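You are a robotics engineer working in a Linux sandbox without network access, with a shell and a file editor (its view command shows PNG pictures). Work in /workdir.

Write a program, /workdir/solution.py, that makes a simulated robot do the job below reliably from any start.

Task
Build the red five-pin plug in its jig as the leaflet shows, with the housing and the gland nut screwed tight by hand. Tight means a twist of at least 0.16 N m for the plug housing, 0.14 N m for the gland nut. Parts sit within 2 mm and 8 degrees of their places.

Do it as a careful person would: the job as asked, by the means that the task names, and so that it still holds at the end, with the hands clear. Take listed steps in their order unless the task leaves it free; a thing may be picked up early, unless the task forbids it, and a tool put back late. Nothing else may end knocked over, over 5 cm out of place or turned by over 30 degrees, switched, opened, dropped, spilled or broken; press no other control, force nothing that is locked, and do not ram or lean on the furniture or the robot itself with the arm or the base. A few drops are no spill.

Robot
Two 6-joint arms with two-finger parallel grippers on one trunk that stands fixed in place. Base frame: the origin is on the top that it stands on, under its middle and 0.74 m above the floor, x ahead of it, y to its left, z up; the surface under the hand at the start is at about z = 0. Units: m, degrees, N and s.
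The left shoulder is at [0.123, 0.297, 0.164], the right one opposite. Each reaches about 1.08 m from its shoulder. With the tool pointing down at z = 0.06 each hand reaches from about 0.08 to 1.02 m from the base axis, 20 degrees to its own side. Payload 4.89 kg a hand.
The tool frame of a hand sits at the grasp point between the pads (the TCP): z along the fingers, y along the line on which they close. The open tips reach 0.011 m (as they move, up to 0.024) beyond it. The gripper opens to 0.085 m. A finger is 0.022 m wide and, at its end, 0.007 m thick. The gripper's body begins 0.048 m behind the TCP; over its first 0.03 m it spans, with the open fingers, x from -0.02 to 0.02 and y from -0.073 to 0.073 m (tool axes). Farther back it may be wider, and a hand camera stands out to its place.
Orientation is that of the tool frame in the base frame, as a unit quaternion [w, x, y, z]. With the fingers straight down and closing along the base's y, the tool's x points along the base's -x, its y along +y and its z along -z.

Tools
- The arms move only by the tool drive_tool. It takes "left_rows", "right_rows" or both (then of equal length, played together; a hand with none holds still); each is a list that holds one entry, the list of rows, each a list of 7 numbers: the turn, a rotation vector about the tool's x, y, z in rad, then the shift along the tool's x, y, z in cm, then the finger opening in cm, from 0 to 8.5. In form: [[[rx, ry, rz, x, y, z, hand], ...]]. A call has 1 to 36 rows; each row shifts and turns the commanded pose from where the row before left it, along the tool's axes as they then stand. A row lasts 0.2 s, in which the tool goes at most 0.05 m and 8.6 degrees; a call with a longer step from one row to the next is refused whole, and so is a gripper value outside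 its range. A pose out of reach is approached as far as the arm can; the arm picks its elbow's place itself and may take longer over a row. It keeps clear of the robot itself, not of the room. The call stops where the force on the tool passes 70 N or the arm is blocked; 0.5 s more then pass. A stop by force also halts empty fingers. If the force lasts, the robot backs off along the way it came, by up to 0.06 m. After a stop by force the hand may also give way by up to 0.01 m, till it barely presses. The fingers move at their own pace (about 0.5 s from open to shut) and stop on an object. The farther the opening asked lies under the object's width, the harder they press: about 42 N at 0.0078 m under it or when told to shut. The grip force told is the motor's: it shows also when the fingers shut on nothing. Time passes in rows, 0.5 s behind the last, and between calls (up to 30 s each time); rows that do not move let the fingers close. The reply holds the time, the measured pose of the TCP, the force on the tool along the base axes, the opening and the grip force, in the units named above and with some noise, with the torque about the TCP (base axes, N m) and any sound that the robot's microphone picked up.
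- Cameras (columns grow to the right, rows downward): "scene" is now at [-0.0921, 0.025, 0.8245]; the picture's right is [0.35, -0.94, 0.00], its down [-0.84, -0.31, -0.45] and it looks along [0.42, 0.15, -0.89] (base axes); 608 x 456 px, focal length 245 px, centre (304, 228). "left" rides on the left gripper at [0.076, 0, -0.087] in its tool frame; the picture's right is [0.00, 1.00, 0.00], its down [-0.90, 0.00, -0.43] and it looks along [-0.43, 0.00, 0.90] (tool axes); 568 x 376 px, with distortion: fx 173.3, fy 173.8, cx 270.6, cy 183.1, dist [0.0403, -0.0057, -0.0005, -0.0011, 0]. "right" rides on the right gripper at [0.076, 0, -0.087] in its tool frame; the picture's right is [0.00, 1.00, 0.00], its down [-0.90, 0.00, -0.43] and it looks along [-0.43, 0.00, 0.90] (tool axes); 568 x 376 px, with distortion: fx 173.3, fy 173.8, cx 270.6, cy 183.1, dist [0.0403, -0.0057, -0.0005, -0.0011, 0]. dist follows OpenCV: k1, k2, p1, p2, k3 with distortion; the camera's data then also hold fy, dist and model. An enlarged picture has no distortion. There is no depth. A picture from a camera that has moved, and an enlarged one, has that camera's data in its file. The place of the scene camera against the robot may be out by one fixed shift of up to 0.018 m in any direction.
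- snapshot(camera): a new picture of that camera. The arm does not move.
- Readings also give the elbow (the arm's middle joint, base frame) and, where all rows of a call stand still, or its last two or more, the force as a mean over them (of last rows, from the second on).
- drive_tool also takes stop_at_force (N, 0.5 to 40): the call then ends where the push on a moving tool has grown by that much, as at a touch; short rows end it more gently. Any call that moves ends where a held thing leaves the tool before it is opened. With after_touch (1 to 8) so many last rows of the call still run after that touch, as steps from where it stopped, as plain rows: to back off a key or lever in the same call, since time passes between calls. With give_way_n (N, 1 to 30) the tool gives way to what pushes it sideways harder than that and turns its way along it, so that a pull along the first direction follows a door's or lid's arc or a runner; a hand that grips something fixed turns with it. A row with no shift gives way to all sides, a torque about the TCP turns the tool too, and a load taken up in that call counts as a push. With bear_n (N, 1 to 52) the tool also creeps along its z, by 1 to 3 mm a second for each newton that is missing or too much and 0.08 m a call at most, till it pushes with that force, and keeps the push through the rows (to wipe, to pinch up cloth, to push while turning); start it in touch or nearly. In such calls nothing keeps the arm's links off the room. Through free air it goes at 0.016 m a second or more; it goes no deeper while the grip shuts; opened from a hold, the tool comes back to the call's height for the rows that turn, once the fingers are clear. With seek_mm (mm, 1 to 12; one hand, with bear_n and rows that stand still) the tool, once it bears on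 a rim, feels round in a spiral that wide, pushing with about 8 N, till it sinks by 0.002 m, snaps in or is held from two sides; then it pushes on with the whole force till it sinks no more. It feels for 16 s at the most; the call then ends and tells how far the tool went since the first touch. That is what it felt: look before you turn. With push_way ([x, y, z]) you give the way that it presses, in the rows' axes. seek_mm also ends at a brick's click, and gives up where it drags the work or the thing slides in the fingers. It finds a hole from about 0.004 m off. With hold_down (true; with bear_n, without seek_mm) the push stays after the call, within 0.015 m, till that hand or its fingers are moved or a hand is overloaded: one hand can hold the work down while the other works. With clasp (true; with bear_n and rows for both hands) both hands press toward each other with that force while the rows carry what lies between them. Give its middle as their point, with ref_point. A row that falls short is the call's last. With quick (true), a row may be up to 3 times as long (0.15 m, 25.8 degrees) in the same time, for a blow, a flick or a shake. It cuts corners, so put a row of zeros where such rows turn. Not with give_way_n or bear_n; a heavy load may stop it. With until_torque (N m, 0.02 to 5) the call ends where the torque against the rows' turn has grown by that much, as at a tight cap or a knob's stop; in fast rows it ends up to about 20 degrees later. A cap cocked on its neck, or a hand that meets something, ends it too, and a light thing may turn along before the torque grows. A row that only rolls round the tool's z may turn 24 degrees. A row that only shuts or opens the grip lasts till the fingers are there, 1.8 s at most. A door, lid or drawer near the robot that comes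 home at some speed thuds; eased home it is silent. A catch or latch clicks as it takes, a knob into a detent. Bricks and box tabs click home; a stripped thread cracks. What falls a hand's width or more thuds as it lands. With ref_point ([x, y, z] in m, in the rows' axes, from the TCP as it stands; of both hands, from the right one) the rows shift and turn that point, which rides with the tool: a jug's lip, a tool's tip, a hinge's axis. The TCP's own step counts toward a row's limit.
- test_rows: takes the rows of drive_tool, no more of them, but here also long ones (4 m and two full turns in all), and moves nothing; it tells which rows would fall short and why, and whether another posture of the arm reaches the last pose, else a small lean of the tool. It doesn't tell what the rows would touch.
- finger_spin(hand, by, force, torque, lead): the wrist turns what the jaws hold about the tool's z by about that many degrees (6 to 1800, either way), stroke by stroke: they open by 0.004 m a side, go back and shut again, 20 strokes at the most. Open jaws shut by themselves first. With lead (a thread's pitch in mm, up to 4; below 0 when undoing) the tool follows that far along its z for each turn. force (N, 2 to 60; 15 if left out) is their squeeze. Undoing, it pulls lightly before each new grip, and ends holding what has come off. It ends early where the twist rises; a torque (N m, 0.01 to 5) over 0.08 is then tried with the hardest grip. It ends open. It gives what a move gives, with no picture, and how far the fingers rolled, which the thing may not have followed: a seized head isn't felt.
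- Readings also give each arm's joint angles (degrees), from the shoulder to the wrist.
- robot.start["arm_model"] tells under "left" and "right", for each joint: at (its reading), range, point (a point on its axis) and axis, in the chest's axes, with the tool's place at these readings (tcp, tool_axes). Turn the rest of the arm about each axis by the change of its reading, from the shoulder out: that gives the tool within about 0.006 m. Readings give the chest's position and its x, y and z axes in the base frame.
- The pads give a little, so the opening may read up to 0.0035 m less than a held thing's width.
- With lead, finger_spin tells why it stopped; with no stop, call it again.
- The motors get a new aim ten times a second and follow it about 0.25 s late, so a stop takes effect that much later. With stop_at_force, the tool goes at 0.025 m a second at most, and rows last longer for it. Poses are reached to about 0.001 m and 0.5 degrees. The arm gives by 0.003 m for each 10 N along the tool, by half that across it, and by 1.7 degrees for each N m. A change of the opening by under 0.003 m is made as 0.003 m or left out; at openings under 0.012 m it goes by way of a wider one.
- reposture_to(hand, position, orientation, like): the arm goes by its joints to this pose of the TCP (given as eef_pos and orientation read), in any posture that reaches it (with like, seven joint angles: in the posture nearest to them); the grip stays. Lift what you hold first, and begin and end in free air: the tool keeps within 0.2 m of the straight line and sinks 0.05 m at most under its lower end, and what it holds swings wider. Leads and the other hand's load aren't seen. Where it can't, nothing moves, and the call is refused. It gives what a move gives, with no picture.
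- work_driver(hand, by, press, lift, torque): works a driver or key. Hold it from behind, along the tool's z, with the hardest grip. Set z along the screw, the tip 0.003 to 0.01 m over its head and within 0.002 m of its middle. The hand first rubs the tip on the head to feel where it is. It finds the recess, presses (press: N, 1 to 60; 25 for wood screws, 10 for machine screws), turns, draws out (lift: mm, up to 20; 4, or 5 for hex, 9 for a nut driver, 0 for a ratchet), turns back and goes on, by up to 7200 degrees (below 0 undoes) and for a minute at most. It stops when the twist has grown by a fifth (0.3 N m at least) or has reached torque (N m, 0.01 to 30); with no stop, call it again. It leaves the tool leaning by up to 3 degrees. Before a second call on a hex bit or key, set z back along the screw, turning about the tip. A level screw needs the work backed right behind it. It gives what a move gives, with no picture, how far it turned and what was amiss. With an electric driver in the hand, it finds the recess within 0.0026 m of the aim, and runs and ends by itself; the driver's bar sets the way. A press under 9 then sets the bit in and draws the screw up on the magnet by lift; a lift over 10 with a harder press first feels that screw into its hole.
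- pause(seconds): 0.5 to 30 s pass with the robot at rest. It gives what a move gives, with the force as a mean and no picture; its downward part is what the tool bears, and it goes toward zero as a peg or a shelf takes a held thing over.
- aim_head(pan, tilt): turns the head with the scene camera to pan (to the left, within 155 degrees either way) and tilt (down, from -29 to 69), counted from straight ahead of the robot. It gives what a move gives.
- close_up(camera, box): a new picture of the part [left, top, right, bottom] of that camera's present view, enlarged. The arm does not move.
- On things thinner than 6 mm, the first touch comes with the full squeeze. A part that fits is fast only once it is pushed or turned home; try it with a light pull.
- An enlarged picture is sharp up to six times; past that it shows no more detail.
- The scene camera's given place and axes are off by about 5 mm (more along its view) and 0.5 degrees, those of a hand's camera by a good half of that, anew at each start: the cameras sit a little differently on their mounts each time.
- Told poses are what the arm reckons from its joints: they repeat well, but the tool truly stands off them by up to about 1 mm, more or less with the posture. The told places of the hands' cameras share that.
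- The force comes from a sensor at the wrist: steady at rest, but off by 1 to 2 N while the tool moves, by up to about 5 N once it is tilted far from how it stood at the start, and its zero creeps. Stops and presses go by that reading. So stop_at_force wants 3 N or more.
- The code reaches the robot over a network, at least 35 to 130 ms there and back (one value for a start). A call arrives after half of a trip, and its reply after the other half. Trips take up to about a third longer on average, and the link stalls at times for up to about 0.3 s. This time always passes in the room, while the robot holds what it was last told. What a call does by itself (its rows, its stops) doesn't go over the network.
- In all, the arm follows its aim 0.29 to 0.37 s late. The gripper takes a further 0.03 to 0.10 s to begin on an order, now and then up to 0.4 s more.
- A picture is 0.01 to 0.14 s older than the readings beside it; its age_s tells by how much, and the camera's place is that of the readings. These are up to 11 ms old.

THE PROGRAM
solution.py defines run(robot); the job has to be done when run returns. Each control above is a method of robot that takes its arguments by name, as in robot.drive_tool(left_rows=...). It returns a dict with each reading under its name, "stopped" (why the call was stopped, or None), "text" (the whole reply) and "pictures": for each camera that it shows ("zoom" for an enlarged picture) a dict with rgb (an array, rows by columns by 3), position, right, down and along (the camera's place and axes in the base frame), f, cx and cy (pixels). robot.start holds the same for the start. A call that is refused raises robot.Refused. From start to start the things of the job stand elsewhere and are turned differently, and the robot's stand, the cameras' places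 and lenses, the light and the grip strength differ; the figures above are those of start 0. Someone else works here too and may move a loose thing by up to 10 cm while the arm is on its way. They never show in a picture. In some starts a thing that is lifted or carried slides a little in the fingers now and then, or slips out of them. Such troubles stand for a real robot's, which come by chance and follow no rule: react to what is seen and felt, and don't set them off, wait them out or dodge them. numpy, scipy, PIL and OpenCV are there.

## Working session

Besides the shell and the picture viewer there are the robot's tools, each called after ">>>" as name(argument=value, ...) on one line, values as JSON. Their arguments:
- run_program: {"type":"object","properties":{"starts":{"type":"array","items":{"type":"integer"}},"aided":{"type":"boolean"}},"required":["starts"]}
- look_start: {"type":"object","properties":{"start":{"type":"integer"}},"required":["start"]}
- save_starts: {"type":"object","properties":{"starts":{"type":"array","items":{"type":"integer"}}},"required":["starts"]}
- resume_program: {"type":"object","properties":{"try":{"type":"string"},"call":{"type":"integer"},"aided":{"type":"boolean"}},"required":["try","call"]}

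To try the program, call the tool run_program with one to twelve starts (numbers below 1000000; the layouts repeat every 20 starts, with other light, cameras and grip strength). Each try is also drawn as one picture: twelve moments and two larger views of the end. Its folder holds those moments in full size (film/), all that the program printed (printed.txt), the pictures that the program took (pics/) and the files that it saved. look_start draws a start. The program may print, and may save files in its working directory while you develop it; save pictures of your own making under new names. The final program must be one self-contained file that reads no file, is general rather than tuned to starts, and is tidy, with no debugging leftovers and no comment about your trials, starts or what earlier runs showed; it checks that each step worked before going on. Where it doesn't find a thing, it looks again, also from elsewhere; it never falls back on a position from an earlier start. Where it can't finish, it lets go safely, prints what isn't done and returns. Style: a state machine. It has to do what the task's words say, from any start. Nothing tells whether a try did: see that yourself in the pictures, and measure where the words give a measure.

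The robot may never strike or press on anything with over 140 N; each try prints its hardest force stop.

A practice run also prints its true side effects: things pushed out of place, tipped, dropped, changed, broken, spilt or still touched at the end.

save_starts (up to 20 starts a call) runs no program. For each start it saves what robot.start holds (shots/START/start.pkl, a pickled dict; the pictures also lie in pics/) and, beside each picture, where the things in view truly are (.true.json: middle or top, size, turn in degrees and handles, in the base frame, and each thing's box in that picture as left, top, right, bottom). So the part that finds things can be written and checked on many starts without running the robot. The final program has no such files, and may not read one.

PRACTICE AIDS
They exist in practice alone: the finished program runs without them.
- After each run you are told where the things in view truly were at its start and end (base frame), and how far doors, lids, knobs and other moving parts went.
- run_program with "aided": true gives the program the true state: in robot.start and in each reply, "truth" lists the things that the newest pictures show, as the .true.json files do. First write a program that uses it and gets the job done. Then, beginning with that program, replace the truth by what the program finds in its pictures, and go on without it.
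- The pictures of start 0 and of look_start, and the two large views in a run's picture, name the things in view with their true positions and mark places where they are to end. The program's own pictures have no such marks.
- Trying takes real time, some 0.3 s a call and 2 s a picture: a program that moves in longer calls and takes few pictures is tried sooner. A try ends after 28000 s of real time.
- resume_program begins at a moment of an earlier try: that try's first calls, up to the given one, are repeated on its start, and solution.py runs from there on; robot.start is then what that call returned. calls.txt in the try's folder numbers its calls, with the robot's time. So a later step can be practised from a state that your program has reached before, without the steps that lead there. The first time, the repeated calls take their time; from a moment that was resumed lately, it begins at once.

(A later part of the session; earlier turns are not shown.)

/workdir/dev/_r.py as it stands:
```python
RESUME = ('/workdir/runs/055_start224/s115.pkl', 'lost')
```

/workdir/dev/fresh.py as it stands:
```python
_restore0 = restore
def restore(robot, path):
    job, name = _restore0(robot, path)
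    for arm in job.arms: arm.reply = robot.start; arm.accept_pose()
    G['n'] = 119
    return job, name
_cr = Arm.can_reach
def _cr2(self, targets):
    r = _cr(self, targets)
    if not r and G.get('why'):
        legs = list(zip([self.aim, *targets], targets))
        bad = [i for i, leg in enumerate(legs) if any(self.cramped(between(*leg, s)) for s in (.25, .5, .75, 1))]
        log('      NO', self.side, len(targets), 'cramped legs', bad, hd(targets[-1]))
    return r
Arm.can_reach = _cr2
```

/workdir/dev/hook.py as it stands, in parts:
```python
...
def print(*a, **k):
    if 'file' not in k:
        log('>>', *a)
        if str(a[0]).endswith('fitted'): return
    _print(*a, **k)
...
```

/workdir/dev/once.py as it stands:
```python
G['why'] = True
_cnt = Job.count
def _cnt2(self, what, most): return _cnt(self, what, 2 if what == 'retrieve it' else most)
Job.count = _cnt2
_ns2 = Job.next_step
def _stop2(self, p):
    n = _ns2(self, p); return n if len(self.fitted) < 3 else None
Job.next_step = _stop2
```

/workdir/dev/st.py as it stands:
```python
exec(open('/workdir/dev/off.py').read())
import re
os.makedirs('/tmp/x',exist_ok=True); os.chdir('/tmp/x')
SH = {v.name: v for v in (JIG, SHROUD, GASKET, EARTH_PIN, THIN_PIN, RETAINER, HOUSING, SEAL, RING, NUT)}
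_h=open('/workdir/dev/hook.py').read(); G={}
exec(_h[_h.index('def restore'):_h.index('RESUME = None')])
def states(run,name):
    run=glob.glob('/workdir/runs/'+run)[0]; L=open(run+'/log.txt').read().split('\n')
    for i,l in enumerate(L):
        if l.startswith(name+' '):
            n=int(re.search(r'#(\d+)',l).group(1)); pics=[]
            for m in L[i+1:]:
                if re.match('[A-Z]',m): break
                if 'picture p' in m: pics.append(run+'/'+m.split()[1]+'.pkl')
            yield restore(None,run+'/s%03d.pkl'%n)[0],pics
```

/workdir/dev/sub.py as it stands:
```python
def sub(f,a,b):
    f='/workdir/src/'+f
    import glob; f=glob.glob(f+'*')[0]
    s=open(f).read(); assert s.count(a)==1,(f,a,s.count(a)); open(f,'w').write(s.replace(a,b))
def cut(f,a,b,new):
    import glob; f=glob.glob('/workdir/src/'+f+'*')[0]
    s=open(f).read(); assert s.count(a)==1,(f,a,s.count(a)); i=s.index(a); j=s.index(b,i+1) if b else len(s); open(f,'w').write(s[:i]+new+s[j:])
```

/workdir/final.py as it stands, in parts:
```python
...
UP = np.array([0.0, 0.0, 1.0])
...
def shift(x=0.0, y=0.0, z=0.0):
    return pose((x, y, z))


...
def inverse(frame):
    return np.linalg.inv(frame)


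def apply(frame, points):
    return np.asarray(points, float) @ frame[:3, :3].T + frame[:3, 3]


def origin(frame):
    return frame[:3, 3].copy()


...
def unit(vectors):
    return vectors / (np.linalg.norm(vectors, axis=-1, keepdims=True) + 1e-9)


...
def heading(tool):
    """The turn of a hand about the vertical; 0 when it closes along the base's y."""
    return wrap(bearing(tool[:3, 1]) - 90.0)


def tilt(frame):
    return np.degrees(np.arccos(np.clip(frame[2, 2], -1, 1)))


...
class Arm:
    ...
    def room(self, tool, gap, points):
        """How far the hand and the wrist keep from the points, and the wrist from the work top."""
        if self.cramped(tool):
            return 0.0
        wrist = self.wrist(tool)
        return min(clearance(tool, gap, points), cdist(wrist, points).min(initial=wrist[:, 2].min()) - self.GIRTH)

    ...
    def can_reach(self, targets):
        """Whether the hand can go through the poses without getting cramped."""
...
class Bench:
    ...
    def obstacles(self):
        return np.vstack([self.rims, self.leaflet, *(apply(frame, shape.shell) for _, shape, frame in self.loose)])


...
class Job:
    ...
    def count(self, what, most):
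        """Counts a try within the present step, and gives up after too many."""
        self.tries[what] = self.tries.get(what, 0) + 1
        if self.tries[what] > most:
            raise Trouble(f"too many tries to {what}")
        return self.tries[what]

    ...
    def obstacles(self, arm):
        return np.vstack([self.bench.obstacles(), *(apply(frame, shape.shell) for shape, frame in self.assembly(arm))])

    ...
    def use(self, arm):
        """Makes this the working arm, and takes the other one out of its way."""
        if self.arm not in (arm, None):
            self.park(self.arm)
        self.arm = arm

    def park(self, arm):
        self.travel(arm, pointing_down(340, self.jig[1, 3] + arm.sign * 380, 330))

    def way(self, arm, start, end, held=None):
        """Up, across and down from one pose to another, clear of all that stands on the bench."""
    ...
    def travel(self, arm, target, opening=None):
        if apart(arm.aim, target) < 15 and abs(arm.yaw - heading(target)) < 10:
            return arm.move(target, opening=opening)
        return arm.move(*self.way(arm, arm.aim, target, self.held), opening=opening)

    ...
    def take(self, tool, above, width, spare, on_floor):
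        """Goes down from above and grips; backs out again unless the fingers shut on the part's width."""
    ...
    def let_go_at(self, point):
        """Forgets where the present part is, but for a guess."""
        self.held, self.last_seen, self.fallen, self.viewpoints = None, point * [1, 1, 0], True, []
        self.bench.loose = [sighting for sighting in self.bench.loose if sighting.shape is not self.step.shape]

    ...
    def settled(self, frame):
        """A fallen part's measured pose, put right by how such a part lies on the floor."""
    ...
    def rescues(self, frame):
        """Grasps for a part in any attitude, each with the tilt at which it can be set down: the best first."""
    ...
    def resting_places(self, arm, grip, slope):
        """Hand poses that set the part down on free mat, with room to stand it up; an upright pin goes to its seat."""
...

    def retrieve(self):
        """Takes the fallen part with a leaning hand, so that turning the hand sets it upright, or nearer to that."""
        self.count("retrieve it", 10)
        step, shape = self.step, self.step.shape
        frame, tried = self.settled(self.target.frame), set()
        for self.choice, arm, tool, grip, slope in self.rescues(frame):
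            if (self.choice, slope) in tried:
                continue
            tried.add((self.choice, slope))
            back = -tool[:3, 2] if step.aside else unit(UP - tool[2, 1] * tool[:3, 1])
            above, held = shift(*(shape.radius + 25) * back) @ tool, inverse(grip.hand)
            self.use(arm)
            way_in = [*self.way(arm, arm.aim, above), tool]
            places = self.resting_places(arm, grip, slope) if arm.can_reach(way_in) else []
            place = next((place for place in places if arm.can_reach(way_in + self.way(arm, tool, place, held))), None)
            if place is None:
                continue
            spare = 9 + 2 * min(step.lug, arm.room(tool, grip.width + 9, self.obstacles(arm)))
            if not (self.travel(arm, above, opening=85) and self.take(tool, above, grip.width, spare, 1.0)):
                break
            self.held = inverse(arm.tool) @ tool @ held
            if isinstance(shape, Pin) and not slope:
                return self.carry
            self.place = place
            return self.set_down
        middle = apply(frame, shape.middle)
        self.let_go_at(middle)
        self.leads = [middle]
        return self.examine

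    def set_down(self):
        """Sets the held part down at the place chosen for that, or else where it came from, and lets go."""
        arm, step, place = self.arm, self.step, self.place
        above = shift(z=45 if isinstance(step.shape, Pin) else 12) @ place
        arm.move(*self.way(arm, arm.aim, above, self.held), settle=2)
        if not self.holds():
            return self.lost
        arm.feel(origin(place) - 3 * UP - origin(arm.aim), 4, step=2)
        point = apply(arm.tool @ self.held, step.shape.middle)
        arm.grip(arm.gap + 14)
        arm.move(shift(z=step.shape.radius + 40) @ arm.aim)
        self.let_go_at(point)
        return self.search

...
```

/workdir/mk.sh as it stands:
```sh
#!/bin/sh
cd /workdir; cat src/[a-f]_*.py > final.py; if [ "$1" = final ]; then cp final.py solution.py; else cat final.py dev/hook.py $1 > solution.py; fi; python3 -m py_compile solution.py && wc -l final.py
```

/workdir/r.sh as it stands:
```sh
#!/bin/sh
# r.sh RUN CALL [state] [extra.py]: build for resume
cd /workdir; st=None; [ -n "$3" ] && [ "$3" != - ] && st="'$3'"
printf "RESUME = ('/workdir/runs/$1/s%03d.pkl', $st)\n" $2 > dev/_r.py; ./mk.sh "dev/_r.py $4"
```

>>> resume_program(try="054_start224", call=119)

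```text
start 224: the program ran to its end; ended at 406 s after 151 calls; force stops 0; side effects: none; picture: runs/056_start224/film.png
truly, at the start (base frame, m): plug shroud middle [0.286, 0.244, 0.031], turned -120.0 degrees; pin retainer middle [0.285, -0.085, 0.01], turned -122.0 degrees; gasket middle [0.214, 0.286, 0.007], turned -120.0 degrees; cable seal middle [0.25, -0.14, 0.013], turned -122.0 degrees; clamp ring middle [0.223, -0.184, 0.01], turned -122.0 degrees; plug housing middle [0.327, 0.318, 0.036], turned -120.0 degrees; gland nut middle [0.258, 0.362, 0.017], turned -120.0 degrees; five-pin plug leaflet middle [0.532, 0.161, 0.133], turned -93.0 degrees; housing tray middle [0.272, 0.302, 0.007], turned -120.0 degrees; gland tray middle [0.256, -0.132, 0.007], turned -122.0 degrees; scorched tier middle [0.33, -0.44, 0.021], turned -90.0 degrees
truly, at the end (base frame, m): plug shroud middle [0.248, 0.1, 0.039], turned -90.0 degrees; pin retainer middle [0.285, -0.085, 0.01], turned -122.0 degrees; gasket middle [0.25, 0.1, 0.052], turned -123.0 degrees; cable seal middle [0.25, -0.14, 0.013], turned -122.0 degrees; clamp ring middle [0.223, -0.184, 0.01], turned -122.0 degrees; thick earth pin middle [0.054, -0.07, 0.022], turned -78.0 degrees; thin pin middle [0.096, 0.014, 0.038], turned -90.0 degrees; thin pin middle [0.096, -0.016, 0.038], turned -90.0 degrees; thin pin middle [0.096, -0.076, 0.038], turned -90.0 degrees; thin pin middle [0.096, -0.106, 0.038], turned -90.0 degrees; plug housing middle [0.327, 0.318, 0.036], turned -120.0 degrees; gland nut middle [0.258, 0.362, 0.017], turned -120.0 degrees; pin holder middle [0.096, -0.046, 0.014], turned -90.0 degrees; housing tray middle [0.272, 0.302, 0.007],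 turned -120.0 degrees; electric cross screwdriver middle [0.289, 0.87, 0.159], turned -90.0 degrees; gland tray middle [0.256, -0.132, 0.007], turned -122.0 degrees
earth pin: slipped out of the fingers
Stopped: too many tries to retrieve it. Not done: earth pin, thin pin, thin pin, thin pin, thin pin, retainer, housing, cable seal, clamp ring, gland nut.
real 564 s, pictures 35
```

```bash
cd /workdir && grep "fallen\|^RETR" runs/056_start224/log.txt | cut -c1-100; awk '/^RETRIEVE/{n++} n==1' runs/056_start224/log.txt | grep "NO \|SHORT" | cut -c1-250 | awk 'NR<=14'; echo ...; awk '/^RETRIEVE/{n++} n==1' runs/056_start224/log.txt | grep "NO " | awk '{print $2, $3, $6, $7,$8, $(NF-4), $(NF-2), $NF}' | tr '\n' ';' | cut -c1-3000
```

```text
      fallen 2.33 [ 54.3 -69.5  22.6] tilt 122.2 toward -172
RETRIEVE [earth pin] #134 real 288 cpu 57
      fallen 2.21 [ 54.  -69.4  21.5] tilt 122.1 toward -172
RETRIEVE [earth pin] #202 real 416 cpu 102
      fallen 2.22 [ 54.1 -69.5  22. ] tilt 122.3 toward -172
RETRIEVE [earth pin] #269 real 535 cpu 145
      SHORT r 4 right hand would fall short: row 2, 3, 4 (row 2: the arm would meet the robot's body; short by 0.027 m and 65.0 degrees; no clear posture reaches the last pose from here)
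      NO right 4 cramped legs [] [ 29.8 -73.   30.9] h 8 pitch -12 roll 0
      SHORT r 4 right hand would fall short: row 2, 3, 4 (row 2: the arm would meet the robot's body; short by 0.023 m and 67.0 degrees; no clear posture reaches the last pose from here)
      NO right 4 cramped legs [] [ 33.8 -72.4  33.4] h 8 pitch -22 roll 0
      SHORT r 4 right hand would fall short: row 2, 3, 4 (row 2: the arm would meet the robot's body; short by 0.027 m and 73.0 degrees; no clear posture reaches the last pose from here)
      NO right 4 cramped legs [] [ 30.9 -78.2  30.3] h 16 pitch -13 roll 13
      SHORT r 4 right hand would fall short: row 2, 3, 4 (row 2: the arm would meet the robot's body; short by 0.006 m and 64.0 degrees; no clear posture reaches the last pose from here; it does with the tool turned by [18.0, 24.0, 4.0] degrees about
      NO right 4 cramped legs [] [ 50.9 -70.   45.3] h 8 pitch -12 roll 0
      SHORT r 4 right hand would fall short: row 2, 3, 4 (row 2: the arm would meet the robot's body; short by 0.01 m and 67.0 degrees; no clear posture reaches the last pose from here; it does with the tool turned by [28.0, 4.0, 11.0] degrees about 
      NO right 4 cramped legs [] [ 47.2 -70.5  44.2] h 8 pitch -22 roll 0
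      SHORT r 4 right hand would fall short: row 2, 3, 4 (row 2: the arm would meet the robot's body; short by 0.024 m and 74.0 degrees; no clear posture reaches the last pose from here)
      NO right 4 cramped legs [] [ 35.  -77.6  32.8] h 16 pitch -22 roll 13
      SHORT r 4 right hand would fall short: row 2, 3, 4 (row 2: the arm would meet the robot's body; short by 0.011 m and 72.0 degrees; no clear posture reaches the last pose from here; it does with the tool turned by [14.0, 3.0, 3.0] degrees about 
      NO right 4 cramped legs [] [ 52.  -75.3  44.7] h 16 pitch -13 roll 13
...
right 4 [] [ 29.8 8 -12 0;right 4 [] [ 33.8 8 -22 0;right 4 [] [ 30.9 16 -13 13;right 4 [] [ 50.9 8 -12 0;right 4 [] [ 47.2 8 -22 0;right 4 [] [ 35. 16 -22 13;right 4 [] [ 52. 16 -13 13;right 4 [] [ 48.4 16 -22 13;right 4 [] [ 32.5 0 17 -13;left 8 [] [ 32.9 8 18 0;right 4 [] [ 51.7 0 -32 -13;left 8 [] [ 35. 16 -22 13;left 8 [] [ 30.1 16 7 13;right 8 [] [ 36.7 25 -23 25;right 8 [] [ 32.1 25 4 25;left 8 [] [ 52. 16 -13 13;left 8 [] [ 48.4 16 -22 13;left 8 [] [ 32.5 0 17 -13;right 4 [] [ 49.8 0 7 -13;right 8 [] [ 46.9 25 -32 25;left 8 [] [ 51.7 0 -32 -13;left 8 [] [ 50.2 8 8 0;right 8 [] [ 45.5 25 -14 25;left 8 [] [ 36.7 25 -23 25;left 8 [] [ 32.1 25 4 25;right 8 [] [ 36.7 -155 23 -25;left 8 [] [ 49.8 0 7 -13;left 8 [] [ 46.9 25 -32 25;left 8 [] [ 45.5 25 -14 25;right 8 [] [ 32.1 -155 -4 -25;right 8 [] [ 46.9 -155 32 -25;left 8 [] [ 36.7 -155 23 -25;right 8 [] [ 45.5 -155 14 -25;left 8 [] [ 32.1 -155 -4 -25;left 8 [] [ 46.9 -155 32 -25;left 8 [] [ 45.5 -155 14 -25;right 8 [] [ 44.4 36 -25 37;right 8 [] [ 44. 36 -9 37;left 8 [] [ 44.4 36 -25 37;left 8 [] [ 40.4 36 -17 37;left 8 [] [ 64.4 -20 -25 -37;
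```

```bash
cd /workdir && awk '/^RETRIEVE/{n++} n==1' runs/056_start224/log.txt | grep "SHORT r\|NO right" | sed 's/right hand would fall short: //; s/^ *//' | cut -c1-215 | sed -n 17,60p; cat > dev/t44.py <<'EOF'
exec(open('/workdir/dev/st.py').read())
def hd(t): return '%s h%.0f p%.0f r%.0f' % (origin(t).round().astype(int), heading(t), np.degrees(np.arcsin(t[2, 0])), np.degrees(np.arcsin(t[2, 1])))
j=[j for j,p in states('056_start224','RETRIEVE')][0]; frame=j.settled(j.target.frame); R=j.rescues(frame); print(len(R), j.right.foot)
import collections
C=collections.defaultdict(list)
for choice,arm,tool,grip,slope in R:
    if arm is j.right: C[(choice,slope)].append(hd(tool))
for k,v in C.items(): print(k,len(v),v[0],'|',v[-1])
EOF
python3 dev/t44.py
```

```text
SHORT r 4 row 2, 3, 4 (row 2: the arm would meet the robot's body; short by 0.023 m and 53.0 degrees; no clear posture reaches the last pose from here)
NO right 4 cramped legs [] [ 32.5 -67.2  32.8] h 0 pitch 17 roll -13
SHORT r 4 row 2, 3, 4 (row 2: the arm would meet the robot's body; short by 0.034 m and 3.0 degrees; no clear posture reaches the last pose from here)
NO right 4 cramped legs [] [ 51.7 -64.   47. ] h 0 pitch -32 roll -13
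SHORT r 8 row 7, 8 (row 7: the arm would meet the robot's body; short by 0.1 m and 0.0 degrees; no clear posture reaches the last pose from here)
NO right 8 cramped legs [] [ 36.7 -82.2  31.1] h 25 pitch -23 roll 25
SHORT r 8 row 7, 8 (row 7: the arm would meet the robot's body; short by 0.014 m and 0.0 degrees; no clear posture reaches the last pose from here; it does with the tool turned by [11.0, 27.0, 8.0] degrees about the
NO right 8 cramped legs [] [ 32.1 -84.   30.3] h 25 pitch 4 roll 25
SHORT r 4 row 4 (row 4: the arm would meet the robot's body; short by 0.025 m and 0.0 degrees; no clear posture reaches the last pose from here; it does with the tool turned by [30.0, -1.0, -4.0] degrees about the b
NO right 4 cramped legs [] [ 49.8 -64.2  46.1] h 0 pitch 7 roll -13
SHORT r 8 row 7, 8 (row 7: the arm would meet the robot's body; short by 0.107 m and 0.0 degrees; no clear posture reaches the last pose from here; it does with the tool turned by [13.0, -7.0, 1.0] degrees about the
NO right 8 cramped legs [] [ 46.9 -81.9  39.8] h 25 pitch -32 roll 25
SHORT r 8 row 7, 8 (row 7: the arm would meet the robot's body; short by 0.07 m and 0.0 degrees; no clear posture reaches the last pose from here; it does with the tool turned by [6.0, 12.0, 7.0] degrees about the b
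NO right 8 cramped legs [] [ 45.5 -81.4  37.6] h 25 pitch -14 roll 25
SHORT r 8 row 5, 6, 7, 8 (row 5: joint 6 at its end (1 is at the shoulder); short by 0.052 m and 24.0 degrees; no clear posture reaches the last pose from here)
NO right 8 cramped legs [] [ 36.7 -82.2  31.1] h -155 pitch 23 roll -25
SHORT r 8 row 5, 6, 7, 8 (row 5: joint 6 at its end (1 is at the shoulder); short by 0.04 m and 17.0 degrees; no clear posture reaches the last pose from here; it does with the tool turned by [13.0, 7.0, -1.0] degre
NO right 8 cramped legs [] [ 32.1 -84.   30.3] h -155 pitch -4 roll -25
SHORT r 8 row 5, 6, 7, 8 (row 5: joint 6 at its end (1 is at the shoulder); short by 0.051 m and 24.0 degrees; no clear posture reaches the last pose from here; it does with the tool turned by [13.0, -7.0, 1.0] degr
NO right 8 cramped legs [] [ 46.9 -81.9  39.8] h -155 pitch 32 roll -25
SHORT r 8 row 5, 6, 7, 8 (row 5: joint 6 at its end (1 is at the shoulder); short by 0.045 m and 21.0 degrees; no clear posture reaches the last pose from here; it does with the tool turned by [6.0, 12.0, 7.0] degre
NO right 8 cramped legs [] [ 45.5 -81.4  37.6] h -155 pitch 14 roll -25
SHORT r 8 row 7, 8 (row 7: the arm would meet the robot's body; short by 0.16 m and 0.0 degrees; no clear posture reaches the last pose from here; it does with the tool turned by [-7.0, 10.0, 9.0] degrees about the 
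NO right 8 cramped legs [] [ 44.4 -86.7  33.4] h 36 pitch -25 roll 37
SHORT r 8 row 7, 8 (row 7: the arm would meet the robot's body; short by 0.086 m and 0.0 degrees; another posture of the arm reaches the last pose)
NO right 8 cramped legs [] [ 44.  -87.9  34.3] h 36 pitch -9 roll 37
471 [  60. -420.]
(('right', 11, 0, 0, 9), -88) 10 [ 30 -73  31] h8 p-12 r0 | [ 19 -75  28] h8 p-12 r0
(('right', 11, 0, -1, 9), -88) 5 [ 34 -72  33] h8 p-22 r0 | [ 27 -73  31] h8 p-32 r0
(('right', 11, 0, 0, 8), -88) 7 [ 31 -78  30] h16 p-13 r13 | [ 34 -78  33] h16 p17 r13
(('right', 7, 0, 0, 9), -88) 16 [ 51 -70  45] h8 p-12 r0 | [ 66 -68  58] h8 p-2 r0
(('right', 7, 0, -1, 9), -88) 37 [ 47 -71  44] h8 p-22 r0 | [ 67 -68  58] h8 p-42 r0
(('right', 11, 0, -1, 8), -88) 6 [ 35 -78  33] h16 p-22 r13 | [ 24 -80  29] h16 p-42 r13
(('right', 7, 0, 0, 8), -88) 11 [ 52 -75  45] h16 p-13 r13 | [ 60 -74  50] h16 p-13 r13
(('right', 7, 0, -1, 8), -88) 34 [ 48 -76  44] h16 p-22 r13 | [ 65 -74  56] h16 p-51 r13
(('right', 11, 0, 0, 10), -88) 2 [ 33 -67  33] h0 p17 r-13 | [ 30 -68  31] h0 p17 r-13
(('right', 7, 0, -1, 10), -88) 26 [ 52 -64  47] h0 p-32 r-13 | [ 71 -56  57] h-9 p-32 r-25
(('right', 11, 1, -1, 8), -88) 2 [ 37 -82  31] h25 p-23 r25 | [ 33 -84  30] h25 p-32 r25
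(('right', 11, 1, 0, 8), -88) 1 [ 32 -84  30] h25 p4 r25 | [ 32 -84  30] h25 p4 r25
(('right', 7, 0, 0, 10), -88) 8 [ 50 -64  46] h0 p7 r-13 | [ 70 -61  59] h0 p7 r-13
(('right', 7, 1, -1, 8), -88) 24 [ 47 -82  40] h25 p-32 r25 | [ 63 -80  51] h25 p-23 r25
(('right', 7, 1, 0, 8), -88) 9 [ 45 -81  38] h25 p-14 r25 | [ 53 -81  44] h25 p4 r25
(('right', 11, -4, 1, 16), 88) 2 [ 37 -82  31] h-155 p23 r-25 | [ 33 -84  30] h-155 p32 r-25
(('right', 11, -4, 0, 16), 88) 1 [ 32 -84  30] h-155 p-4 r-25 | [ 32 -84  30] h-155 p-4 r-25
(('right', 7, -4, 1, 16), 88) 44 [ 47 -82  40] h-155 p32 r-25 | [ 54 -86  40] h-144 p25 r-37
(('right', 7, -4, 0, 16), 88) 10 [ 45 -81  38] h-155 p14 r-25 | [ 53 -81  44] h-155 p-4 r-25
(('right', 7, 1, -1, 7), -88) 9 [ 44 -87  33] h36 p-25 r37 | [ 65 -84  47] h36 p-32 r37
(('right', 7, 1, 0, 7), -88) 1 [ 44 -88  34] h36 p-9 r37 | [ 44 -88  34] h36 p-9 r37
```

```bash
cd /workdir && python3 - <<'EOF'
exec(open('/workdir/dev/sub.py').read())
cut('f','''    def retrieve(self):''','''    def set_down(self):''','''    def plan_rescue(self, frame, spacing):
        """The best grasp in reach, of those that lie `spacing` apart: hand pose, pose above it, grip and place."""
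        step, tried = self.step, set()
        for self.choice, arm, tool, grip, slope in self.rescues(frame):
            kind = (self.choice, slope, *np.round((origin(tool) - origin(frame)) / spacing))
            if kind in tried:
                continue
            tried.add(kind)
            back = -tool[:3, 2] if step.aside else unit(UP - tool[2, 1] * tool[:3, 1])
            above = shift(*(step.shape.radius + 25) * back) @ tool
            self.use(arm)
            way_in = [*self.way(arm, arm.aim, above), tool]
            for place in self.resting_places(arm, grip, slope) if arm.can_reach(way_in) else ():
                if arm.can_reach(way_in + self.way(arm, tool, place, inverse(grip.hand))):
                    return tool, above, grip, place
        return None

    def retrieve(self):
        """Takes the fallen part with a leaning hand, so that turning the hand sets it upright, or nearer to that."""
        self.count("retrieve it", 10)
        step, frame = self.step, self.settled(self.target.frame)
        plan = self.plan_rescue(frame, np.inf)
        if plan is None:
            self.count("reach it", 3)
            self.park(self.arm)
            plan = self.plan_rescue(frame, 8.0)
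        if plan is not None:
            arm, (tool, above, grip, place) = self.arm, plan
            spare = 9 + 2 * min(step.lug, arm.room(tool, grip.width + 9, self.obstacles(arm)))
            if self.travel(arm, above, opening=85) and self.take(tool, above, grip.width, spare, 1.0):
                self.held = inverse(arm.tool) @ tool @ inverse(grip.hand)
                if step.shaft and tilt(place @ self.held) < 45:
                    return self.carry
                self.place = place
                return self.set_down
        middle = apply(frame, step.shape.middle)
        self.let_go_at(middle)
        self.leads = [middle]
        return self.examine

''')
EOF
sed -i "s/2 if what == 'retrieve it'/4 if what == 'retrieve it' else 1 if what == 'reach it'/" dev/once.py; grep -n "^RETRIEVE" runs/056_start224/log.txt | head -1; ./r.sh 055_start224 115 lost "dev/once.py dev/fresh.py"
```

```text
37:RETRIEVE [earth pin] #134 real 288 cpu 57
1726 final.py
```

>>> resume_program(try="054_start224", call=119)

```text
start 224: the program ran to its end; ended at 662 s after 324 calls; force stops 0; side effects: none; picture: runs/057_start224/film.png
truly, at the start (base frame, m): plug shroud middle [0.286, 0.244, 0.031], turned -120.0 degrees; pin retainer middle [0.285, -0.085, 0.01], turned -122.0 degrees; gasket middle [0.214, 0.286, 0.007], turned -120.0 degrees; cable seal middle [0.25, -0.14, 0.013], turned -122.0 degrees; clamp ring middle [0.223, -0.184, 0.01], turned -122.0 degrees; plug housing middle [0.327, 0.318, 0.036], turned -120.0 degrees; gland nut middle [0.258, 0.362, 0.017], turned -120.0 degrees; five-pin plug leaflet middle [0.532, 0.161, 0.133], turned -93.0 degrees; housing tray middle [0.272, 0.302, 0.007], turned -120.0 degrees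; gland tray middle [0.256, -0.132, 0.007], turned -122.0 degrees; scorched tier middle [0.33, -0.44, 0.021], turned -90.0 degrees
truly, at the end (base frame, m): plug shroud middle [0.248, 0.1, 0.039], turned -90.0 degrees; pin retainer middle [0.285, -0.085, 0.01], turned -122.0 degrees; gasket middle [0.25, 0.1, 0.052], turned -123.0 degrees; cable seal middle [0.25, -0.14, 0.013], turned -122.0 degrees; clamp ring middle [0.223, -0.184, 0.01], turned -122.0 degrees; thick earth pin middle [0.237, 0.1, 0.05], turned -133.0 degrees; thin pin middle [0.096, 0.014, 0.038], turned -90.0 degrees; plug housing middle [0.327, 0.318, 0.036], turned -120.0 degrees; gland nut middle [0.258, 0.362, 0.017], turned -120.0 degrees; pin holder middle [0.096, -0.046, 0.014], turned -90.0 degrees; housing tray middle [0.272, 0.302, 0.007], turned -120.0 degrees; gland tray middle [0.256, -0.132, 0.007], turned -122.0 degrees; five-pin plug leaflet middle [0.532, 0.161, 0.133], turned -93.0 degrees; electric cross screwdriver middle [0.289, 0.87, 0.159], turned -90.0 degrees
earth pin: slipped out of the fingers
earth pin: slipped out of the fingers
real 747 s, pictures 43
```

```bash
cd /workdir && cat mk.sh && wc -l src/* && diff -r /tmp/src_053 src; python3 dev/sum.py 057; grep "take \|place \|fallen\|^[A-Z]" runs/057_start224/log.txt | head -60
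```

```text
#!/bin/sh
cd /workdir; cat src/[a-f]_*.py > final.py; if [ "$1" = final ]; then cp final.py solution.py; else cat final.py dev/hook.py $1 > solution.py; fi; python3 -m py_compile solution.py && wc -l final.py
  149 src/a_base.py
  167 src/b_shapes.py
  370 src/c_vision.py
  180 src/d_arm.py
  126 src/e_bench.py
  734 src/f_job.py
 1726 total
diff -r /tmp/src_053/f_job.py src/f_job.py
487,491c487,489
<     def retrieve(self):
<         """Takes the fallen part with a leaning hand, so that turning the hand sets it upright, or nearer to that."""
<         self.count("retrieve it", 10)
<         step, shape = self.step, self.step.shape
<         frame, tried = self.settled(self.target.frame), set()
---
>     def plan_rescue(self, frame, spacing):
>         """The best grasp in reach, of those that lie `spacing` apart: hand pose, pose above it, grip and place."""
>         step, tried = self.step, set()
493c491,492
<             if (self.choice, slope) in tried:
---
>             kind = (self.choice, slope, *np.round((origin(tool) - origin(frame)) / spacing))
>             if kind in tried:
495c494
<             tried.add((self.choice, slope))
---
>             tried.add(kind)
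497c496
<             above, held = shift(*(shape.radius + 25) * back) @ tool, inverse(grip.hand)
---
>             above = shift(*(step.shape.radius + 25) * back) @ tool
500,503c499,514
<             places = self.resting_places(arm, grip, slope) if arm.can_reach(way_in) else []
<             place = next((place for place in places if arm.can_reach(way_in + self.way(arm, tool, place, held))), None)
<             if place is None:
<                 continue
---
>             for place in self.resting_places(arm, grip, slope) if arm.can_reach(way_in) else ():
>                 if arm.can_reach(way_in + self.way(arm, tool, place, inverse(grip.hand))):
>                     return tool, above, grip, place
>         return None
> 
>     def retrieve(self):
>         """Takes the fallen part with a leaning hand, so that turning the hand sets it upright, or nearer to that."""
>         self.count("retrieve it", 10)
>         step, frame = self.step, self.settled(self.target.frame)
>         plan = self.plan_rescue(frame, np.inf)
>         if plan is None:
>             self.count("reach it", 3)
>             self.park(self.arm)
>             plan = self.plan_rescue(frame, 8.0)
>         if plan is not None:
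>             arm, (tool, above, grip, place) = self.arm, plan
505,512c516,522
<             if not (self.travel(arm, above, opening=85) and self.take(tool, above, grip.width, spare, 1.0)):
<                 break
<             self.held = inverse(arm.tool) @ tool @ held
<             if isinstance(shape, Pin) and not slope:
<                 return self.carry
<             self.place = place
<             return self.set_down
<         middle = apply(frame, shape.middle)
---
>             if self.travel(arm, above, opening=85) and self.take(tool, above, grip.width, spare, 1.0):
>                 self.held = inverse(arm.tool) @ tool @ inverse(grip.hand)
>                 if step.shaft and tilt(place @ self.held) < 45:
>                     return self.carry
>                 self.place = place
>                 return self.set_down
>         middle = apply(frame, step.shape.middle)
057_start224 earth pin:XssseRDsseRDXsseRDsseRclirv
LOST [earth pin] #119 real 2 cpu 1
SEARCH [earth pin] #119 real 2 cpu 1
SEARCH [earth pin] #122 real 16 cpu 9
SEARCH [earth pin] #125 real 39 cpu 20
EXAMINE [earth pin] #125 real 39 cpu 20
      fallen 2.33 [ 54.3 -69.4  22.9] tilt 122.5 toward -172
RETRIEVE [earth pin] #134 real 103 cpu 60
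      take right [ 55.8 -75.4  50.4] h 16 pitch -3 roll 13 shorts 92
SET_DOWN [earth pin] #266 real 236 cpu 74
      place [184.  181.9  28.1] h -30 pitch 32 roll 0 part tilt 88
SEARCH [earth pin] #270 real 255 cpu 74
SEARCH [earth pin] #273 real 273 cpu 84
EXAMINE [earth pin] #273 real 273 cpu 84
      fallen 2.30 [170.8 189.8   4.7] tilt 86.7 toward 150
RETRIEVE [earth pin] #297 real 348 cpu 125
      SHORT l 8 left hand would fall short: row 5, 6, 7, 8 (row 5: the arm can't take that pose from this posture; short by 0.099 m and 37.0 degrees; no clear posture reaches the last pose from here; it does with the tool turned by [9.0, -5.0, 11.0] degrees about the base axe
      take left [150.3 201.4  29.4] h -30 pitch 22 roll 0 shorts 30
SET_DOWN [earth pin] #330 real 413 cpu 129
      place [360.   43.5  29.4] h -90 pitch 22 roll 0 part tilt 88
LOST [earth pin] #331 real 416 cpu 129
SEARCH [earth pin] #331 real 416 cpu 129
SEARCH [earth pin] #335 real 437 cpu 140
EXAMINE [earth pin] #335 real 437 cpu 140
      fallen 2.02 [133.7 202.5   5.3] tilt 85.2 toward 146
RETRIEVE [earth pin] #345 real 503 cpu 179
      SHORT l 8 left hand would fall short: row 5, 6, 7, 8 (row 5: the arm can't take that pose from this posture; short by 0.119 m and 37.0 degrees; no clear posture reaches the last pose from here; it does with the tool turned by [8.0, -6.0, 11.0] degrees about the base axe
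      take left [134.6 202.8  21.8] h 56 pitch -15 roll 2 shorts 29
SET_DOWN [earth pin] #403 real 588 cpu 183
      place [365.   19.4  20.8] h 0 pitch 0 roll 2 part tilt 88
SEARCH [earth pin] #407 real 607 cpu 183
SEARCH [earth pin] #411 real 629 cpu 195
EXAMINE [earth pin] #411 real 629 cpu 195
      fallen 2.35 [361.2  18.5   4.4] tilt 86.8 toward 89
RETRIEVE [earth pin] #420 real 693 cpu 233
      take right [361.8  49.2  28.4] h 89 pitch 38 roll 0 shorts 3
CARRY [earth pin] #430 real 722 cpu 235
LINE_UP [earth pin] #435 real 729 cpu 235
INSERT [earth pin] #436 real 732 cpu 237
RELEASE [earth pin] #439 real 741 cpu 237
INSPECT [earth pin] #441 real 743 cpu 237
```

```bash
cd /workdir && ./mk.sh final && md5sum solution.py && awk 'length>120' solution.py | wc -l && grep -n -i "truth\|open(\|debug\|hook\|start [0-9]" solution.py | head; mkdir -p /tmp/src_058 && cp src/* /tmp/src_058/; python3 -m pyflakes solution.py 2>&1 | head
```

```text
1726 final.py
d1885e433beff7d608d49afc793933dc  solution.py
0
python3.13: No module named pyflakes
```

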